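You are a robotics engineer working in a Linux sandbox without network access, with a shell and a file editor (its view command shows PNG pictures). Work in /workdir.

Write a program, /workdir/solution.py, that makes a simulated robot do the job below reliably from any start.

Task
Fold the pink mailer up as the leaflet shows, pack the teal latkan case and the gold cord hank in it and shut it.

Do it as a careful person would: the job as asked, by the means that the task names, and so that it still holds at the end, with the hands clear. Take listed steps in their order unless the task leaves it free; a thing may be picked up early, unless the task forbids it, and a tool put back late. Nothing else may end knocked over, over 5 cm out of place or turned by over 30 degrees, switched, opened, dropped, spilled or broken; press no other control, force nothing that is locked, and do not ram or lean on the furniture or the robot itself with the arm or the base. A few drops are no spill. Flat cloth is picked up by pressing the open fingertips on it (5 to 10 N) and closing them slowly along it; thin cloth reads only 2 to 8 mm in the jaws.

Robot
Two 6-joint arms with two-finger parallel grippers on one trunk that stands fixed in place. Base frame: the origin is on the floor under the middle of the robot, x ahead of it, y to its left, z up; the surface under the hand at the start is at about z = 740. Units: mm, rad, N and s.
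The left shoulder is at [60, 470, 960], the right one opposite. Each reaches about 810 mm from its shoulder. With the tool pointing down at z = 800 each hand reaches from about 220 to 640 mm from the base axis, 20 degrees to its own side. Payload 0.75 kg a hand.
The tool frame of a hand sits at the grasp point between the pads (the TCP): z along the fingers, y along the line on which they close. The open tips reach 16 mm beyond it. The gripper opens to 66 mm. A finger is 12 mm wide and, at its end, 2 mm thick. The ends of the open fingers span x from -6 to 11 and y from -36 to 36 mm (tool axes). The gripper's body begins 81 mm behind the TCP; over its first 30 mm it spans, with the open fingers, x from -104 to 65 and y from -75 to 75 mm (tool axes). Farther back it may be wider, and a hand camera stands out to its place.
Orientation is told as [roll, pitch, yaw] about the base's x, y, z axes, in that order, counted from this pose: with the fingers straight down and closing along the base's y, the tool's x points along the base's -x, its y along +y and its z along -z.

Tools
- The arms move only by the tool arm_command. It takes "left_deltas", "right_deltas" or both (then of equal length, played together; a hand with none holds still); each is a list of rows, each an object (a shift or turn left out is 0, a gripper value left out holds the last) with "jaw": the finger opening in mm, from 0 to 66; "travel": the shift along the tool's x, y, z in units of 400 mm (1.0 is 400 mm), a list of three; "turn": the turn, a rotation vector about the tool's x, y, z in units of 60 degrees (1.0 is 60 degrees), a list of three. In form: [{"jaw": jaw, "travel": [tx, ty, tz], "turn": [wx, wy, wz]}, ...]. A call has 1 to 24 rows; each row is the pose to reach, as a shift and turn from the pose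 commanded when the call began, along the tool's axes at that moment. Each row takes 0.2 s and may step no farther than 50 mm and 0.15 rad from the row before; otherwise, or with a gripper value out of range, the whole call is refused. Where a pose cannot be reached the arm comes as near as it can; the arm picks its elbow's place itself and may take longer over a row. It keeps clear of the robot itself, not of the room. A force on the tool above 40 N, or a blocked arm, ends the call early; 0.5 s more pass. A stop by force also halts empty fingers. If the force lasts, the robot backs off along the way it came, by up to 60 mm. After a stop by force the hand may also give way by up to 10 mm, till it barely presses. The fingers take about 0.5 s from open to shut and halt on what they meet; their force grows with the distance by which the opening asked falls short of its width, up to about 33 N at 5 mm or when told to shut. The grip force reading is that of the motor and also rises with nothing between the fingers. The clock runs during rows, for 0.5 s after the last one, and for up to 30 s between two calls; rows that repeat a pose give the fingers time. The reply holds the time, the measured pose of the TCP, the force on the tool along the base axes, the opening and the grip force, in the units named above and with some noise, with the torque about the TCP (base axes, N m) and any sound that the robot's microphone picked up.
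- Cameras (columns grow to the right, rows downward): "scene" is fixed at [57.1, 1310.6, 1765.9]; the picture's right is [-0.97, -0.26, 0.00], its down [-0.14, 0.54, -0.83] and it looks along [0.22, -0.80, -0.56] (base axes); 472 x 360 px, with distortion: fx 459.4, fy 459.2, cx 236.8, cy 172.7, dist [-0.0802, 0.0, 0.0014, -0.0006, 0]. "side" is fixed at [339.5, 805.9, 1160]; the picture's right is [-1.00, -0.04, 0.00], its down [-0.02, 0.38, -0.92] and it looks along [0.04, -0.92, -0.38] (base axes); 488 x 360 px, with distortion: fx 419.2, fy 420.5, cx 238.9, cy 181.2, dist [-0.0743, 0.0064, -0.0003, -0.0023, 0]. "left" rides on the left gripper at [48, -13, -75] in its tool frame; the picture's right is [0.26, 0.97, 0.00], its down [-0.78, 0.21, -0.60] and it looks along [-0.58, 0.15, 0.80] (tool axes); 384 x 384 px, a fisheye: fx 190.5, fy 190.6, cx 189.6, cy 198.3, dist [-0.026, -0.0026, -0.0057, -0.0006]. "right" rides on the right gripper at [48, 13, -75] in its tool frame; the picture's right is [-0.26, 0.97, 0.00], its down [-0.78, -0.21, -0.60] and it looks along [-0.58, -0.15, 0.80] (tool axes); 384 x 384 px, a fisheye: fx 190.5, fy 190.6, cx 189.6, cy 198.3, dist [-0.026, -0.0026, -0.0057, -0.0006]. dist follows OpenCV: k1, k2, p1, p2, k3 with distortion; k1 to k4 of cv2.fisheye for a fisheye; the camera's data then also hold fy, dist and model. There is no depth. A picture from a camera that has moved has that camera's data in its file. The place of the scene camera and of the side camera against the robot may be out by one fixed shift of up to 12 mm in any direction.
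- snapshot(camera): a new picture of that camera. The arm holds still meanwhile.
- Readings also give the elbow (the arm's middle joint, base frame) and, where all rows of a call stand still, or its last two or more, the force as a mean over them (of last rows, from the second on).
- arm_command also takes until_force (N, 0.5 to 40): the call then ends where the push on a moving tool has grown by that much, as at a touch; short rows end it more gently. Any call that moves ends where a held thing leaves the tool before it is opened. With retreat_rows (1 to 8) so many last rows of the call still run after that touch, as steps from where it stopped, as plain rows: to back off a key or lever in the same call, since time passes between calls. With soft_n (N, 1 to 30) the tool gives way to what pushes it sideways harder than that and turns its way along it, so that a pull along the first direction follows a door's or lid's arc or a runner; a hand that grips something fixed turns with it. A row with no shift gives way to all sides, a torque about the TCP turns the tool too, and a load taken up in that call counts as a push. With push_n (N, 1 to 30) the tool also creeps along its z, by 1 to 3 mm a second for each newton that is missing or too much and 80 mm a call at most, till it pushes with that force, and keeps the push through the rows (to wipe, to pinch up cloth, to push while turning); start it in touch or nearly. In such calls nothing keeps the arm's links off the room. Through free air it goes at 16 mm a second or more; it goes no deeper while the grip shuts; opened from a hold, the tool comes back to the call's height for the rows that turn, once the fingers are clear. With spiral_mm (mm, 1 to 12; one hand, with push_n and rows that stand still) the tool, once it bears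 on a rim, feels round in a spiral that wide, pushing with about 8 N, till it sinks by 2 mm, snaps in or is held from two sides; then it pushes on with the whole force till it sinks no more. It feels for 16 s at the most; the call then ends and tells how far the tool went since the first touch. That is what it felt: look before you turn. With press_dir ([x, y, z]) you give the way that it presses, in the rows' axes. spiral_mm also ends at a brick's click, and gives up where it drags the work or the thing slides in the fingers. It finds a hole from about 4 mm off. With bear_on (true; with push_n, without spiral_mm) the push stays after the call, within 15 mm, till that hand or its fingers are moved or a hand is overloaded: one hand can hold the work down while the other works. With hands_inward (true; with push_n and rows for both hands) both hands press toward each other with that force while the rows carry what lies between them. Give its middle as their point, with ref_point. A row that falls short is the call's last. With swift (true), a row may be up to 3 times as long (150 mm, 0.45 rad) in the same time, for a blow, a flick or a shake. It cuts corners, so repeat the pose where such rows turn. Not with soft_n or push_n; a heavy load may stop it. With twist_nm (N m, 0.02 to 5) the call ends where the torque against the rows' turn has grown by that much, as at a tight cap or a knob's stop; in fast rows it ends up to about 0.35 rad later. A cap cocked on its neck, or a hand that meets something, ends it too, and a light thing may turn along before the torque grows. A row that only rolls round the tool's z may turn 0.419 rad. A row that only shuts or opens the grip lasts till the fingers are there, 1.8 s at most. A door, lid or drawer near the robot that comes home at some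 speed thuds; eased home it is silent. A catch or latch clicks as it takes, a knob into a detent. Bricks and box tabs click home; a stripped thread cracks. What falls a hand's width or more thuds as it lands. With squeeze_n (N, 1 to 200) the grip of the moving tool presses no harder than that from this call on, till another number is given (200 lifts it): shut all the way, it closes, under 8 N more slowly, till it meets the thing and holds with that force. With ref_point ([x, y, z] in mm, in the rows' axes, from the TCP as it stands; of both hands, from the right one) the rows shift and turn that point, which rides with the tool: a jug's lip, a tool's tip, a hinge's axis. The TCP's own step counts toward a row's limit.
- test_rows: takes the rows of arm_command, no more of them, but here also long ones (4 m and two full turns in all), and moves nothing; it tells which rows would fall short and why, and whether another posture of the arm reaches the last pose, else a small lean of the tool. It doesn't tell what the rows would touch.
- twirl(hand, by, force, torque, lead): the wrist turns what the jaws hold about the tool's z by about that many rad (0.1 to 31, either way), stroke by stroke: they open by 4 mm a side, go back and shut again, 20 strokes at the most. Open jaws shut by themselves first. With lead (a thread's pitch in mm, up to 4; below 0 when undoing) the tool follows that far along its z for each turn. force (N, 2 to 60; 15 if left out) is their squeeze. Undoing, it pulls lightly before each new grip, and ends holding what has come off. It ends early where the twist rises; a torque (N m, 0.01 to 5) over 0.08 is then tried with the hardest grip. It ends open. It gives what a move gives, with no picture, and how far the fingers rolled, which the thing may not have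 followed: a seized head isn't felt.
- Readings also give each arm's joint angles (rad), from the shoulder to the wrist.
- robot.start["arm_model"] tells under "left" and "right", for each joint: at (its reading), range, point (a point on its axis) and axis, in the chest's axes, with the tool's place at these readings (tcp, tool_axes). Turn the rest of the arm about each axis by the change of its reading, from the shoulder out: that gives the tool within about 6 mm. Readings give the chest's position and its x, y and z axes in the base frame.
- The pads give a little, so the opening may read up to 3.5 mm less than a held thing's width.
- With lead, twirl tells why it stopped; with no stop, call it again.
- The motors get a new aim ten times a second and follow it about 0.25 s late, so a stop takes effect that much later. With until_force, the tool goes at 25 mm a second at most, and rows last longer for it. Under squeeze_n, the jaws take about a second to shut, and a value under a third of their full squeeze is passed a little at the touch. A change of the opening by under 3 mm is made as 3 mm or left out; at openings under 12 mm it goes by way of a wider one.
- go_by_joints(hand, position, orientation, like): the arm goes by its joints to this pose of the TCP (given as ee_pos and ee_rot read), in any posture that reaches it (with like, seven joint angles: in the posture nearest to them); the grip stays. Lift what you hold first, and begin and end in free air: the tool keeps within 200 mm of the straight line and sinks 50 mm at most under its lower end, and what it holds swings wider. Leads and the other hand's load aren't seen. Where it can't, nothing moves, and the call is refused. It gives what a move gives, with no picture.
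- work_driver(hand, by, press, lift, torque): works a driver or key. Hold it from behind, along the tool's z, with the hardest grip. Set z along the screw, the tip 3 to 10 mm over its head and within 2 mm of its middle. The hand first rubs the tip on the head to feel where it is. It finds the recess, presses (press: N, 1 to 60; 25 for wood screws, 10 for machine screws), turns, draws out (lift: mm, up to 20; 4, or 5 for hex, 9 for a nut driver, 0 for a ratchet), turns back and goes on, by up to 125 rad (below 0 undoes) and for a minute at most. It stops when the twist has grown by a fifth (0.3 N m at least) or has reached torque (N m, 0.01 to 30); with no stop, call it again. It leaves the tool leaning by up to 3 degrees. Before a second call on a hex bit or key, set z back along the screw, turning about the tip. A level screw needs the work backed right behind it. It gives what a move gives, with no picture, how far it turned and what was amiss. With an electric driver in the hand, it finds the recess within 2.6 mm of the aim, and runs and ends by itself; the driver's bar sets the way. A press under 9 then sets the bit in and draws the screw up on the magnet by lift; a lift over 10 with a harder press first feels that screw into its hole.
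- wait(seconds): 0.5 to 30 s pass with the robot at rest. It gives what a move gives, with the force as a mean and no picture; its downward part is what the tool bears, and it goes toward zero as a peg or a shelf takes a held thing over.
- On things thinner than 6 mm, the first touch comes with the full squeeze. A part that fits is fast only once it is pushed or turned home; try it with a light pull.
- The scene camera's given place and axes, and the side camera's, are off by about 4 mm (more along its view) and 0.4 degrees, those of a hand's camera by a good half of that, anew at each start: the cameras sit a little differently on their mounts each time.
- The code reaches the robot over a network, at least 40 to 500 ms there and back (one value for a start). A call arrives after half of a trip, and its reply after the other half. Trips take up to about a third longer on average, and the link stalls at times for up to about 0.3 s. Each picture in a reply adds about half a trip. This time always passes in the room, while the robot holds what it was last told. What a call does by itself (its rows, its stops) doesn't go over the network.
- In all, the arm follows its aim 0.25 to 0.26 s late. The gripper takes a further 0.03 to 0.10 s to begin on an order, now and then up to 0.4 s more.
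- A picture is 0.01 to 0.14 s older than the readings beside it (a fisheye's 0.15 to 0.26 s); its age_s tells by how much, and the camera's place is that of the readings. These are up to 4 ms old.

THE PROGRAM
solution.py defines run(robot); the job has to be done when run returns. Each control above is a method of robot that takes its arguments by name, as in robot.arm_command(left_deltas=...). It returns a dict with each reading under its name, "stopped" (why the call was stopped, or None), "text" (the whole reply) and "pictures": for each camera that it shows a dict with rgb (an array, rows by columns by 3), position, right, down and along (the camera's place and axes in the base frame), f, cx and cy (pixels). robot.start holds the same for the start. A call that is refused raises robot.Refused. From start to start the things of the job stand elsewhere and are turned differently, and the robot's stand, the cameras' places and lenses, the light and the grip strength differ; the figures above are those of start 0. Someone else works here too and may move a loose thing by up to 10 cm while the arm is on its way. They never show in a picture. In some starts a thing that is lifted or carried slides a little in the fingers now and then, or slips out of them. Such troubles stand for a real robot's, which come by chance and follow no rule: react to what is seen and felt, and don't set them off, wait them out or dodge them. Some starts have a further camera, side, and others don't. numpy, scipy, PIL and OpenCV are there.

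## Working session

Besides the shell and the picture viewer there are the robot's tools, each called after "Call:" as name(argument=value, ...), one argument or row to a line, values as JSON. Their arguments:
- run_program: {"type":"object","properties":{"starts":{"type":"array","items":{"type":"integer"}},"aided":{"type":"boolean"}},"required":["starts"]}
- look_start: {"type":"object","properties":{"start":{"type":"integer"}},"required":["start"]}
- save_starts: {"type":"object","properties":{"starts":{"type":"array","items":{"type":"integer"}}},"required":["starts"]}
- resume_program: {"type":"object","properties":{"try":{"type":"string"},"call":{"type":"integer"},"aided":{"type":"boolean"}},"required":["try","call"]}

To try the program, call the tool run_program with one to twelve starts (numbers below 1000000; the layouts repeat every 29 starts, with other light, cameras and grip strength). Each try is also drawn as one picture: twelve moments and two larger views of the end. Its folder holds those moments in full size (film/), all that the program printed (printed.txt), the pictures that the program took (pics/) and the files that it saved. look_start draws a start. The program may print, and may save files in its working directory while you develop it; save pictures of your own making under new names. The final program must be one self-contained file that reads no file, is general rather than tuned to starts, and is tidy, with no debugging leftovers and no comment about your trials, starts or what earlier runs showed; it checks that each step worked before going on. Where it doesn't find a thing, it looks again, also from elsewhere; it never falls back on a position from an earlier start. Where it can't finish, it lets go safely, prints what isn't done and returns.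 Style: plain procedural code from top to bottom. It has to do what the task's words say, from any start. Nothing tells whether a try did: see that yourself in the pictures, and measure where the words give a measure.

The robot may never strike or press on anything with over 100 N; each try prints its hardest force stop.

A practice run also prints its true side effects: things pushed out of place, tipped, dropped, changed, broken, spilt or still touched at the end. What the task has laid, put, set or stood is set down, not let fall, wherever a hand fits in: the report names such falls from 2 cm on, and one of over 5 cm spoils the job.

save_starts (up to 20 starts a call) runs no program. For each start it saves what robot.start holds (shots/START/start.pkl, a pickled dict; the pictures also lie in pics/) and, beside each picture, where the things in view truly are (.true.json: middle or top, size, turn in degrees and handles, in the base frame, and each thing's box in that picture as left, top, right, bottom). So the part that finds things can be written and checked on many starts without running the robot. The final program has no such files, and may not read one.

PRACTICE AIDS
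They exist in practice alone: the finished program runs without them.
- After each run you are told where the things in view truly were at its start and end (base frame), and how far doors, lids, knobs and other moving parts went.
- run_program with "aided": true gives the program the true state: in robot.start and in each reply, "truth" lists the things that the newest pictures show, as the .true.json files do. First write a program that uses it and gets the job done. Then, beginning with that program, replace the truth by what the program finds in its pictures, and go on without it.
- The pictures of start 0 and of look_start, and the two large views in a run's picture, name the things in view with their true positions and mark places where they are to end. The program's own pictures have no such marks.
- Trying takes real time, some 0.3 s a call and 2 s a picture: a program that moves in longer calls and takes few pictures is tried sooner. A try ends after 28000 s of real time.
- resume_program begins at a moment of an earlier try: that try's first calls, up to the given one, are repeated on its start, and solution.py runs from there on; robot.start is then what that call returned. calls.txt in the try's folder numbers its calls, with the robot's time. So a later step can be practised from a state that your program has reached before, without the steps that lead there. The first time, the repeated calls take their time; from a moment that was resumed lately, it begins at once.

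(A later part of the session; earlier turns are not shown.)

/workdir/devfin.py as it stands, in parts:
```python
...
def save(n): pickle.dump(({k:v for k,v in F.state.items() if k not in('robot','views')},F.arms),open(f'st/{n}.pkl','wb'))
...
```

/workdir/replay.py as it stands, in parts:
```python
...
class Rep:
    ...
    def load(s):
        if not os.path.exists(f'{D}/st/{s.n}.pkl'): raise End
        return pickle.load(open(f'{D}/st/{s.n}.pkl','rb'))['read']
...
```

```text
truly, at the end (base frame, mm): pink mailer middle [377.0, 3.0, 741.0], turned -92.0 degrees; teal latkan case middle [404.0, 6.0, 752.0], turned -1.0 degrees; pink mailer inside top [381.0, 3.0, 743.0], turned -92.0 degrees; gold cord hank middle [396.0, -3.0, 769.0], turned -2.0 degrees; pink mailer left wall top middle [381.0, 93.0, 804.0], turned to 91.7 degrees (shut 90.0, open 0.0); pink mailer right wall top middle [374.0, -87.0, 805.0], turned to 87.1 degrees (shut 90.0, open 0.0); pink mailer left outer wall middle [381.0, 96.0, 773.0], turned to 89.6 degrees (shut 90.0, open 0.0); pink mailer left lid wing middle [381.0, 84.0, 779.0], turned to 90.7 degrees (shut 90.0, open 0.0); pink mailer left front ear middle [349.0, 94.0, 772.0], turned to 89.5 degrees (shut 90.0, open 0.0); pink mailer right outer wall middle [374.0, -91.0, 773.0], turned to 89.6 degrees (shut 90.0, open 0.0); pink mailer left inner wall middle [380.0, 90.0, 773.0], turned to 88.6 degrees (shut 90.0, open 0.0); pink mailer right lid wing middle [375.0, -79.0, 779.0], turned to 91.5 degrees (shut 90.0, open 0.0); pink mailer right front ear middle [342.0, -86.0, 772.0], turned to 89.5 degrees (shut 90.0, open 0.0); pink mailer right inner wall middle [374.0, -84.0, 774.0], turned to 92.2 degrees (shut 90.0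, open 0.0); pink mailer left back ear middle [411.0, 92.0, 771.0], turned to 89.5 degrees (shut 90.0, open 0.0); pink mailer right back ear middle [405.0, -88.0, 771.0], turned to 89.5 degrees (shut 90.0, open 0.0)
truly, parts that move: pink mailer left inner wall turns from 90 (shut) to 0 (open) degrees: 0 at the start, -10.8 to 109.9 on the way, 88.6 at the end; pink mailer left back ear turns from 90 (shut) to 0 (open) degrees: 0 at the start, 0 to 172 on the way, 89.5 at the end; pink mailer left wall top turns from 90 (shut) to 0 (open) degrees: 0 at the start, -1.4 to 129.3 on the way, 91.7 at the end; pink mailer left outer wall turns from 90 (shut) to 0 (open) degrees: -0 at the start, -0 to 90.4 on the way, 89.6 at the end; pink mailer left lid wing turns from 90 (shut) to 0 (open) degrees: 0 at the start, -1.4 to 157.4 on the way, 90.7 at the end; pink mailer right wall top turns from 90 (shut) to 0 (open) degrees: 0 at the start, -1.4 to 130.2 on the way, 87.1 at the end; pink mailer right outer wall turns from 90 (shut) to 0 (open) degrees: -0 at the start, -0 to 90.4 on the way, 89.6 at the end; pink mailer right inner wall turns from 90 (shut) to 0 (open) degrees: 0 at the start, -11.3 to 107.4 on the way, 92.2 at the end
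The mailer is folded, packed and shut.

start 8719: the program ran to its end; ended at 1134 s after 532 calls; force stops 0; side effects: none; picture: runs/111_start8719/film.png
truly, at the start (base frame, mm): pink mailer middle [371.0, 12.0, 741.0], turned -60.0 degrees; teal latkan case middle [480.0, 314.0, 749.0], turned 97.0 degrees; pink mailer inside top [374.0, 14.0, 743.0], turned -60.0 degrees; gold cord hank middle [398.0, -280.0, 748.0], turned -14.0 degrees; pink mailer right front ear middle [353.0, -131.0, 741.0], turned to -0.0 degrees (shut 90.0, open 0.0); pink mailer right wall top middle [450.0, -127.0, 741.0], turned to 0.0 degrees (shut 90.0, open 0.0); pink mailer right outer wall middle [433.0, -96.0, 741.0], turned to -0.0 degrees (shut 90.0, open 0.0); pink mailer right inner wall middle [467.0, -156.0, 741.0], turned to 0.0 degrees (shut 90.0, open 0.0); pink mailer left back ear middle [389.0, 155.0, 741.0], turned to 0.0 degrees (shut 90.0, open 0.0); pink mailer left lid wing middle [470.0, 190.0, 741.0], turned to 0.0 degrees (shut 90.0, open 0.0); pink mailer right back ear middle [503.0, -44.0, 741.0], turned to 0.0 degrees (shut 90.0, open 0.0); pink mailer left wall top middle [291.0, 151.0, 741.0], turned to -0.0 degrees (shut 90.0, open 0.0); pink mailer left outer wall middle [309.0, 120.0, 741.0], turned to -0.0 degrees (shut 90.0, open 0.0); pink mailer front wall middle [295.0, -32.0, 741.0], turned to 0.0 degrees (shut 90.0, open 0.0); pink mailer left inner wall middle [274.0, 180.0, 741.0], turned to 0.0 degrees (shut 90.0, open 0.0); pink mailer lid middle [522.0, 99.0, 741.0], turned to -0.0 degrees (shut 90.0, open 0.0)
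truly, at the end (base frame, mm): pink mailer middle [369.0, -8.0, 741.0], turned -93.0 degrees; teal latkan case middle [395.0, -4.0, 752.0], turned -2.0 degrees; pink mailer inside top [373.0, -8.0, 743.0], turned -93.0 degrees; gold cord hank middle [388.0, -11.0, 769.0], turned -4.0 degrees; pink mailer right wall top middle [364.0, -98.0, 805.0], turned to 88.6 degrees (shut 90.0, open 0.0); pink mailer left wall top middle [373.0, 82.0, 805.0], turned to 88.9 degrees (shut 90.0, open 0.0); pink mailer right outer wall middle [364.0, -101.0, 773.0], turned to 89.6 degrees (shut 90.0, open 0.0); pink mailer right lid wing middle [365.0, -89.0, 779.0], turned to 91.6 degrees (shut 90.0, open 0.0); pink mailer right front ear middle [332.0, -96.0, 772.0], turned to 89.5 degrees (shut 90.0, open 0.0); pink mailer right inner wall middle [364.0, -94.0, 774.0], turned to 90.8 degrees (shut 90.0, open 0.0); pink mailer left outer wall middle [373.0, 86.0, 773.0], turned to 89.6 degrees (shut 90.0, open 0.0); pink mailer left lid wing middle [373.0, 73.0, 779.0], turned to 91.8 degrees (shut 90.0, open 0.0); pink mailer left front ear middle [341.0, 84.0, 772.0], turned to 89.5 degrees (shut 90.0, open 0.0); pink mailer left inner wall middle [373.0, 79.0, 774.0], turned to 91.1 degrees (shut 90.0, open 0.0); pink mailer right back ear middle [395.0, -99.0, 771.0], turned to 89.6 degrees (shut 90.0, open 0.0); pink mailer left back ear middle [404.0, 81.0, 771.0], turned to 89.5 degrees (shut 90.0, open 0.0)
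truly, parts that move: pink mailer right front ear turns from 90 (shut) to 0 (open) degrees: -0 at the start, -15.7 to 145.4 on the way, 89.5 at the end; pink mailer right wall top turns from 90 (shut) to 0 (open) degrees: 0 at the start, -0.7 to 129.1 on the way, 88.6 at the end; pink mailer right outer wall turns from 90 (shut) to 0 (open) degrees: -0 at the start, -0 to 90.4 on the way, 89.6 at the end; pink mailer right inner wall turns from 90 (shut) to 0 (open) degrees: 0 at the start, -9.9 to 108.8 on the way, 90.8 at the end; pink mailer left back ear turns from 90 (shut) to 0 (open) degrees: 0 at the start, 0 to 172 on the way, 89.5 at the end; pink mailer left lid wing turns from 90 (shut) to 0 (open) degrees: 0 at the start, -1.5 to 157 on the way, 91.8 at the end; pink mailer right back ear turns from 90 (shut) to 0 (open) degrees: 0 at the start, 0 to 172 on the way, 89.6 at the end; pink mailer left wall top turns from 90 (shut) to 0 (open) degrees: -0 at the start, -0.7 to 129 on the way, 88.9 at the end
The mailer is folded, packed and shut.
```

```bash
cd /workdir && cp solution.py sol_111.py; python3 -c "
from PIL import Image, ImageDraw
import glob
ds=sorted(glob.glob('runs/111_*'))
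W=Image.new('RGB',(1600,1140))
for i,d in enumerate(ds):
    f=sorted(glob.glob(d+'/pics/*_left.png'))[-1]
    a=Image.open(f).convert('RGB').crop((0,0,320,170)).resize((400,212))
    b=Image.open(d+'/film.png').convert('RGB').crop((989,400,1251,600)).resize((220,168))
    x,y=(i%4)*400,(i//4)*380
    W.paste(a,(x,y)); W.paste(b,(x,y+212)); ImageDraw.Draw(W).text((x+240,y+260),d[9:],fill='white')
W.save('v/end111.png')
"; for d in runs/105_*; do echo $d $(grep -o "Ltop=[0-9-]*" $d/log.txt | tail -5 | tr '\n' ' ') '|' $(grep -o "Rtop=[0-9-]*" $d/log.txt | tail -5| tr '\n' ' '); done
```

```text
runs/105_start124 Ltop=71 Ltop=83 Ltop=85 Ltop=87 Ltop=90 | Rtop=81 Rtop=84 Rtop=86 Rtop=91 Rtop=94
runs/105_start2002 Ltop=82 Ltop=84 Ltop=87 Ltop=89 Ltop=91 | Rtop=94 Rtop=71 Rtop=76 Rtop=84 Rtop=86
runs/105_start2007 Ltop=84 Ltop=86 Ltop=88 Ltop=91 Ltop=93 | Rtop=72 Rtop=84 Rtop=87 Rtop=89 Rtop=91
runs/105_start2011 Ltop=78 Ltop=82 Ltop=84 Ltop=86 Ltop=88 | Rtop=88 Rtop=72 Rtop=80 Rtop=83 Rtop=85
runs/105_start2014 Ltop=70 Ltop=80 Ltop=82 Ltop=85 Ltop=88 | Rtop=72 Rtop=82 Rtop=86 Rtop=88 Rtop=90
runs/105_start2015 Ltop=69 Ltop=79 Ltop=82 Ltop=84 Ltop=86 | Rtop=95 Rtop=78 Rtop=72 Rtop=83 Rtop=86
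runs/105_start2016 Ltop=70 Ltop=74 Ltop=83 Ltop=86 Ltop=88 | Rtop=78 Rtop=72 Rtop=82 Rtop=84 Rtop=86
runs/105_start2018 Ltop=70 Ltop=82 Ltop=84 Ltop=86 Ltop=89 | Rtop=72 Rtop=84 Rtop=87 Rtop=89 Rtop=91
runs/105_start2019 Ltop=82 Ltop=85 Ltop=87 Ltop=89 Ltop=91 | Rtop=99 Rtop=96 Rtop=69 Rtop=79 Rtop=82
runs/105_start2020 Ltop=69 Ltop=71 Ltop=83 Ltop=85 Ltop=87 | Rtop=85 Rtop=87 Rtop=89 Rtop=92 Rtop=94
```

View /workdir/v/end111.png

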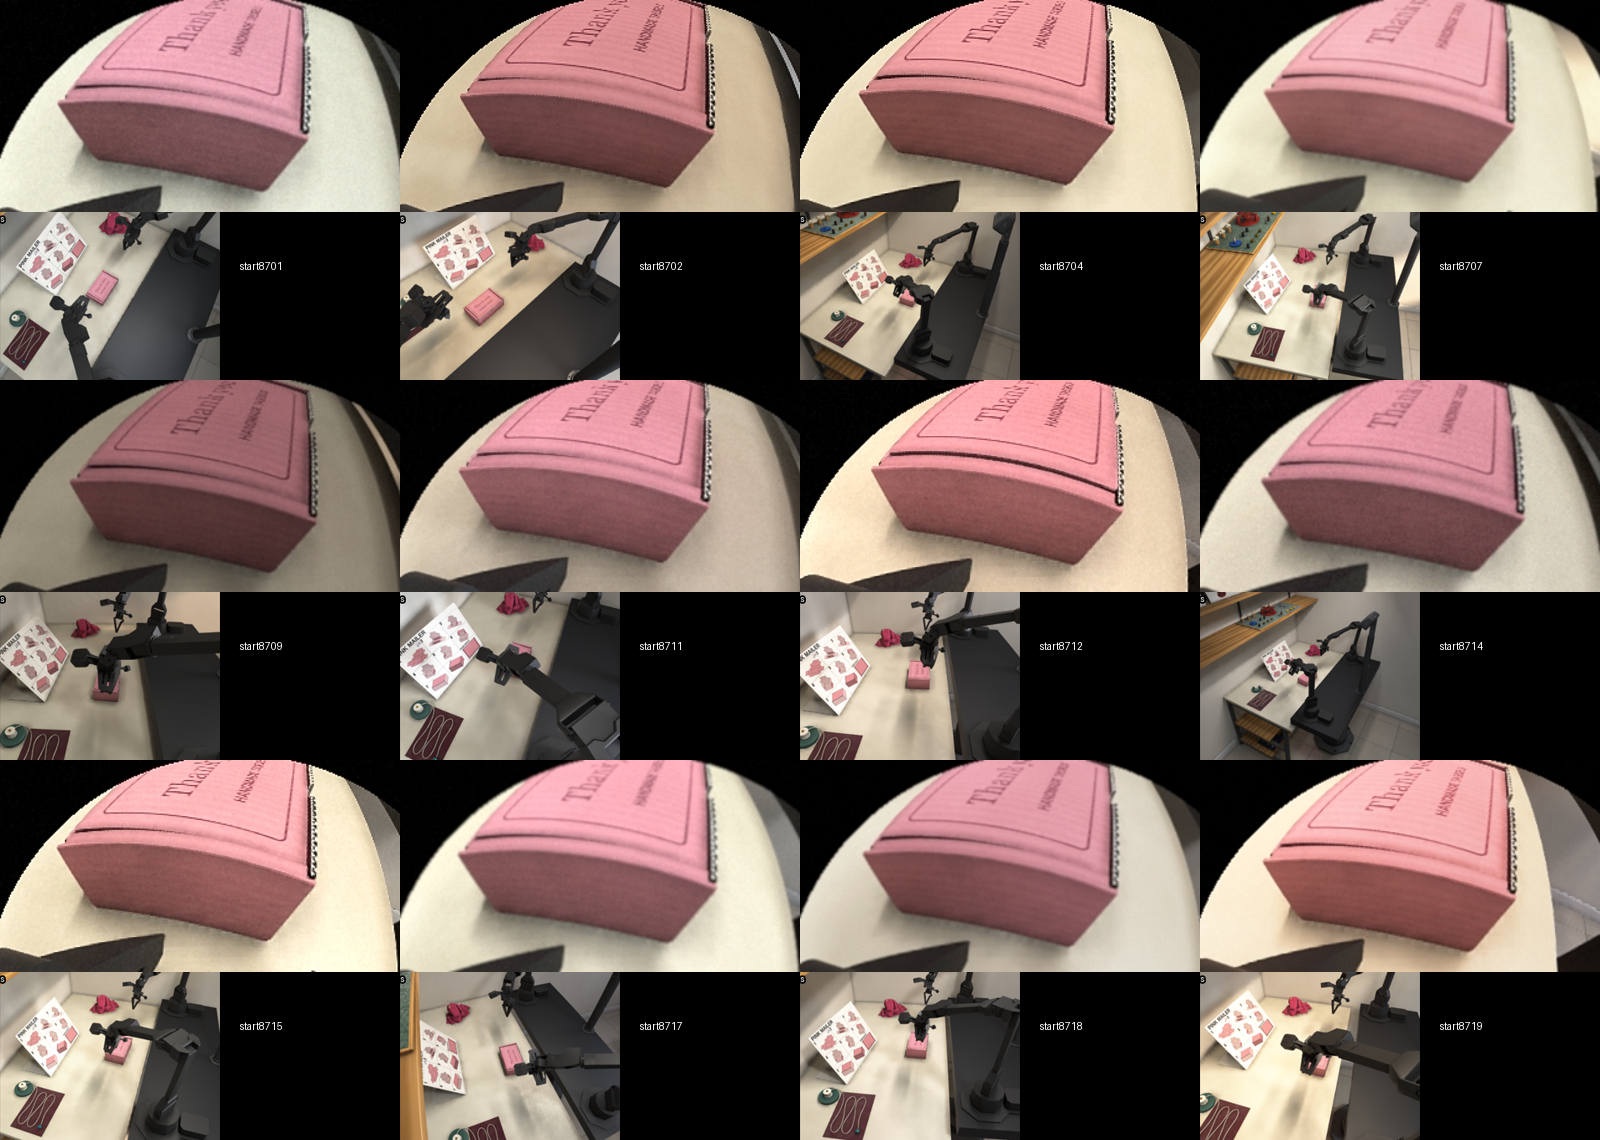

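```bash
cd /workdir && python3 - <<'EOF'
from PIL import Image, ImageDraw
import glob,json
W=Image.new('RGB',(1600,800))
for r,d in enumerate(('runs/111_start8702','runs/111_start8704')):
    fs=[f for f in sorted(glob.glob(d+'/pics/*_left.png'))]
    pos=[json.load(open(f[:-4]+'.json'))['position'] for f in fs]
    late=[i for i,(f,p) in enumerate(zip(fs,pos)) if int(f.split('/')[-1][:3])>300 and p[1]>260]
    i0=late[0]-1; print(d,[(fs[i].split('/')[-1][:3],[round(x) for x in pos[i]]) for i in range(i0,i0+16)])
    for k,f in enumerate(fs[i0:i0+16]):
        im=Image.open(f).convert('RGB').resize((200,200)); ImageDraw.Draw(im).text((2,2),f.split('/')[-1][:3],fill='yellow'); W.paste(im,((k%8)*200,r*400+(k//8)*200))
W.save('v/slip111.png')
EOF
grep -n "clicks" fin/final.py; cmp solution.py fin/final.py && echo same; grep -nE "open\(|pickle|truth|sys\.path|TODO|debug|start [0-9]|run [0-9]" solution.py; python3 -m pyflakes solution.py 2>&1 | head -5; head -24 solution.py
```

```text
runs/111_start8702 [('453', [310, 182, 992]), ('457', [344, 308, 1001]), ('461', [322, 307, 940]), ('465', [304, 306, 859]), ('469', [302, 307, 836]), ('480', [309, 180, 995]), ('484', [347, 309, 1001]), ('487', [323, 308, 940]), ('491', [301, 308, 857]), ('496', [302, 309, 837]), ('500', [344, 336, 868]), ('508', [308, 181, 991]), ('536', [305, 180, 995]), ('544', [315, 166, 995]), ('550', [317, 166, 995]), ('564', [313, 187, 1024])]
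runs/111_start8704 [('405', [336, 169, 1003]), ('409', [431, 373, 1004]), ('412', [428, 359, 942]), ('416', [413, 347, 862]), ('420', [412, 347, 839]), ('431', [332, 170, 1000]), ('436', [434, 373, 1005]), ('439', [424, 361, 941]), ('443', [409, 345, 861]), ('447', [409, 345, 837]), ('452', [357, 332, 865]), ('461', [333, 170, 998]), ('489', [329, 170, 1000]), ('495', [330, 169, 1000]), ('509', [334, 193, 1032]), ('513', [342, 223, 967])]
5:side walls also by the clicks of their tabs, and is repeated where it has not worked. Card springs
85:    """Use a tool of the robot, keep its readings and count the clicks that it hears."""
88:    state['clicks'] += sum(line.count('click') for line in reply['text'].split('\n')
1605:        if state['clicks'] >= 2:
1720:        state['clicks'] = 0
1722:                lambda: state['clicks'] >= 2 and angle(part(side, 'outer wall')) > 84,
2060:    state.update(robot=robot, reading=robot.start, clicks=0,
same
python3.13: No module named pyflakes
"""Fold the flat pink mailer into a box, pack the case and the hank in it and shut it.

The mailer is known as a sheet of hinged panels. Its place and its fold angles are measured by
laying this model on the pictures of the two hand cameras. Each step is checked in that way, the
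side walls also by the clicks of their tabs, and is repeated where it has not worked. Card springs
back, so each crease is bent well past its angle and held there for a while.

Lengths are in mm and forces in N. Angles are in degrees, except those of the joints and the turn
of the mailer on the table. The mailer's frame starts on the table under the middle of its base:
u points to the lid, v to the left and z up. The steps are written for the left hand and mirrored
for the right one.
"""
import re
from collections import namedtuple
from contextlib import suppress
from itertools import product

import cv2
import numpy as np
from scipy.spatial.transform import Rotation

LEFT, RIGHT, BOTH = 1, -1, 0
SIDES = (LEFT, RIGHT)
HAND = {LEFT: 'left', RIGHT: 'right'}
```

View /workdir/v/slip111.png

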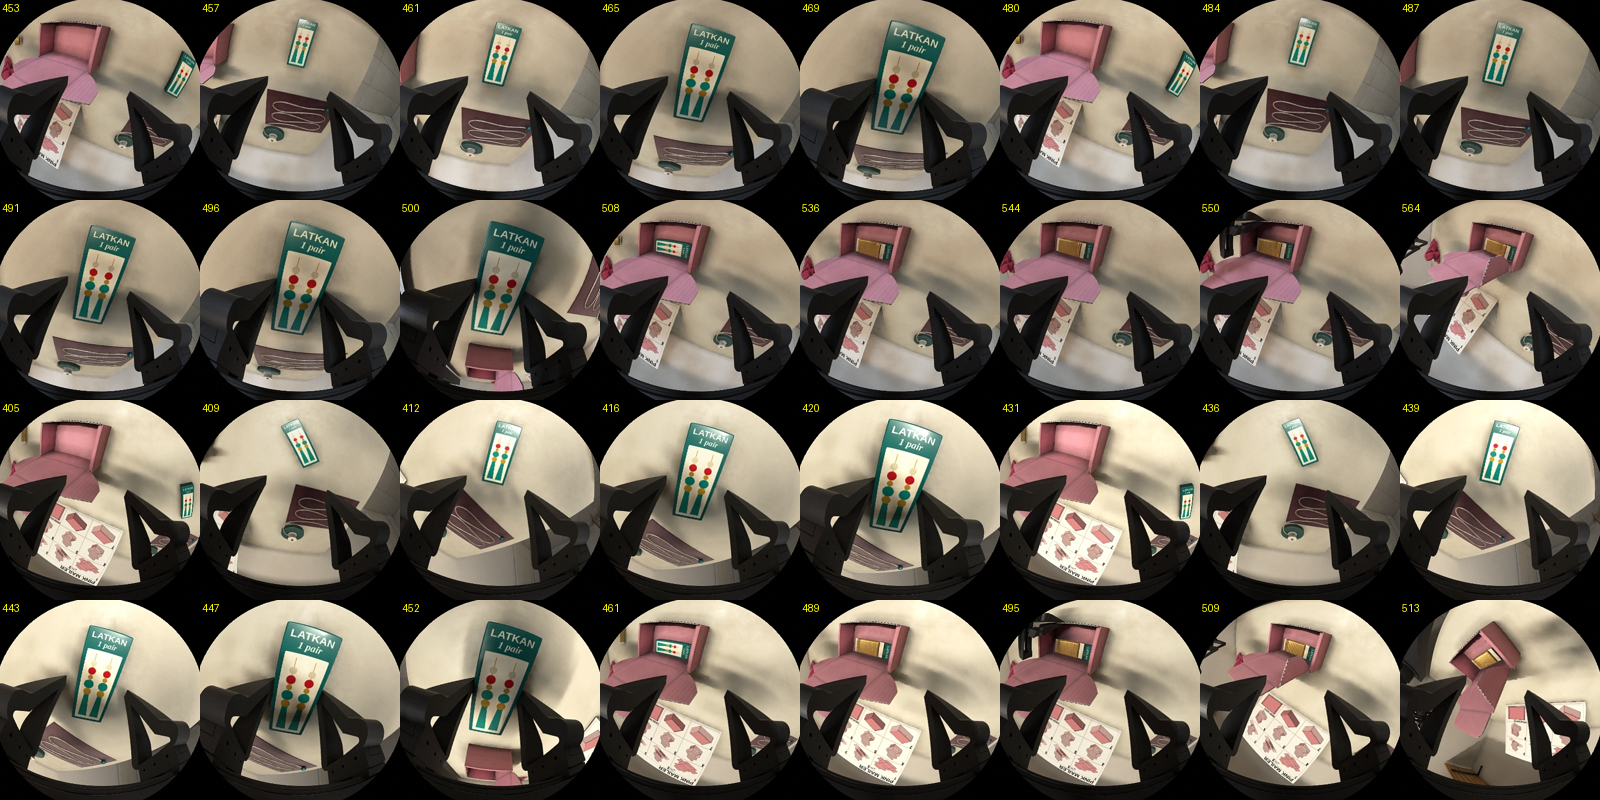

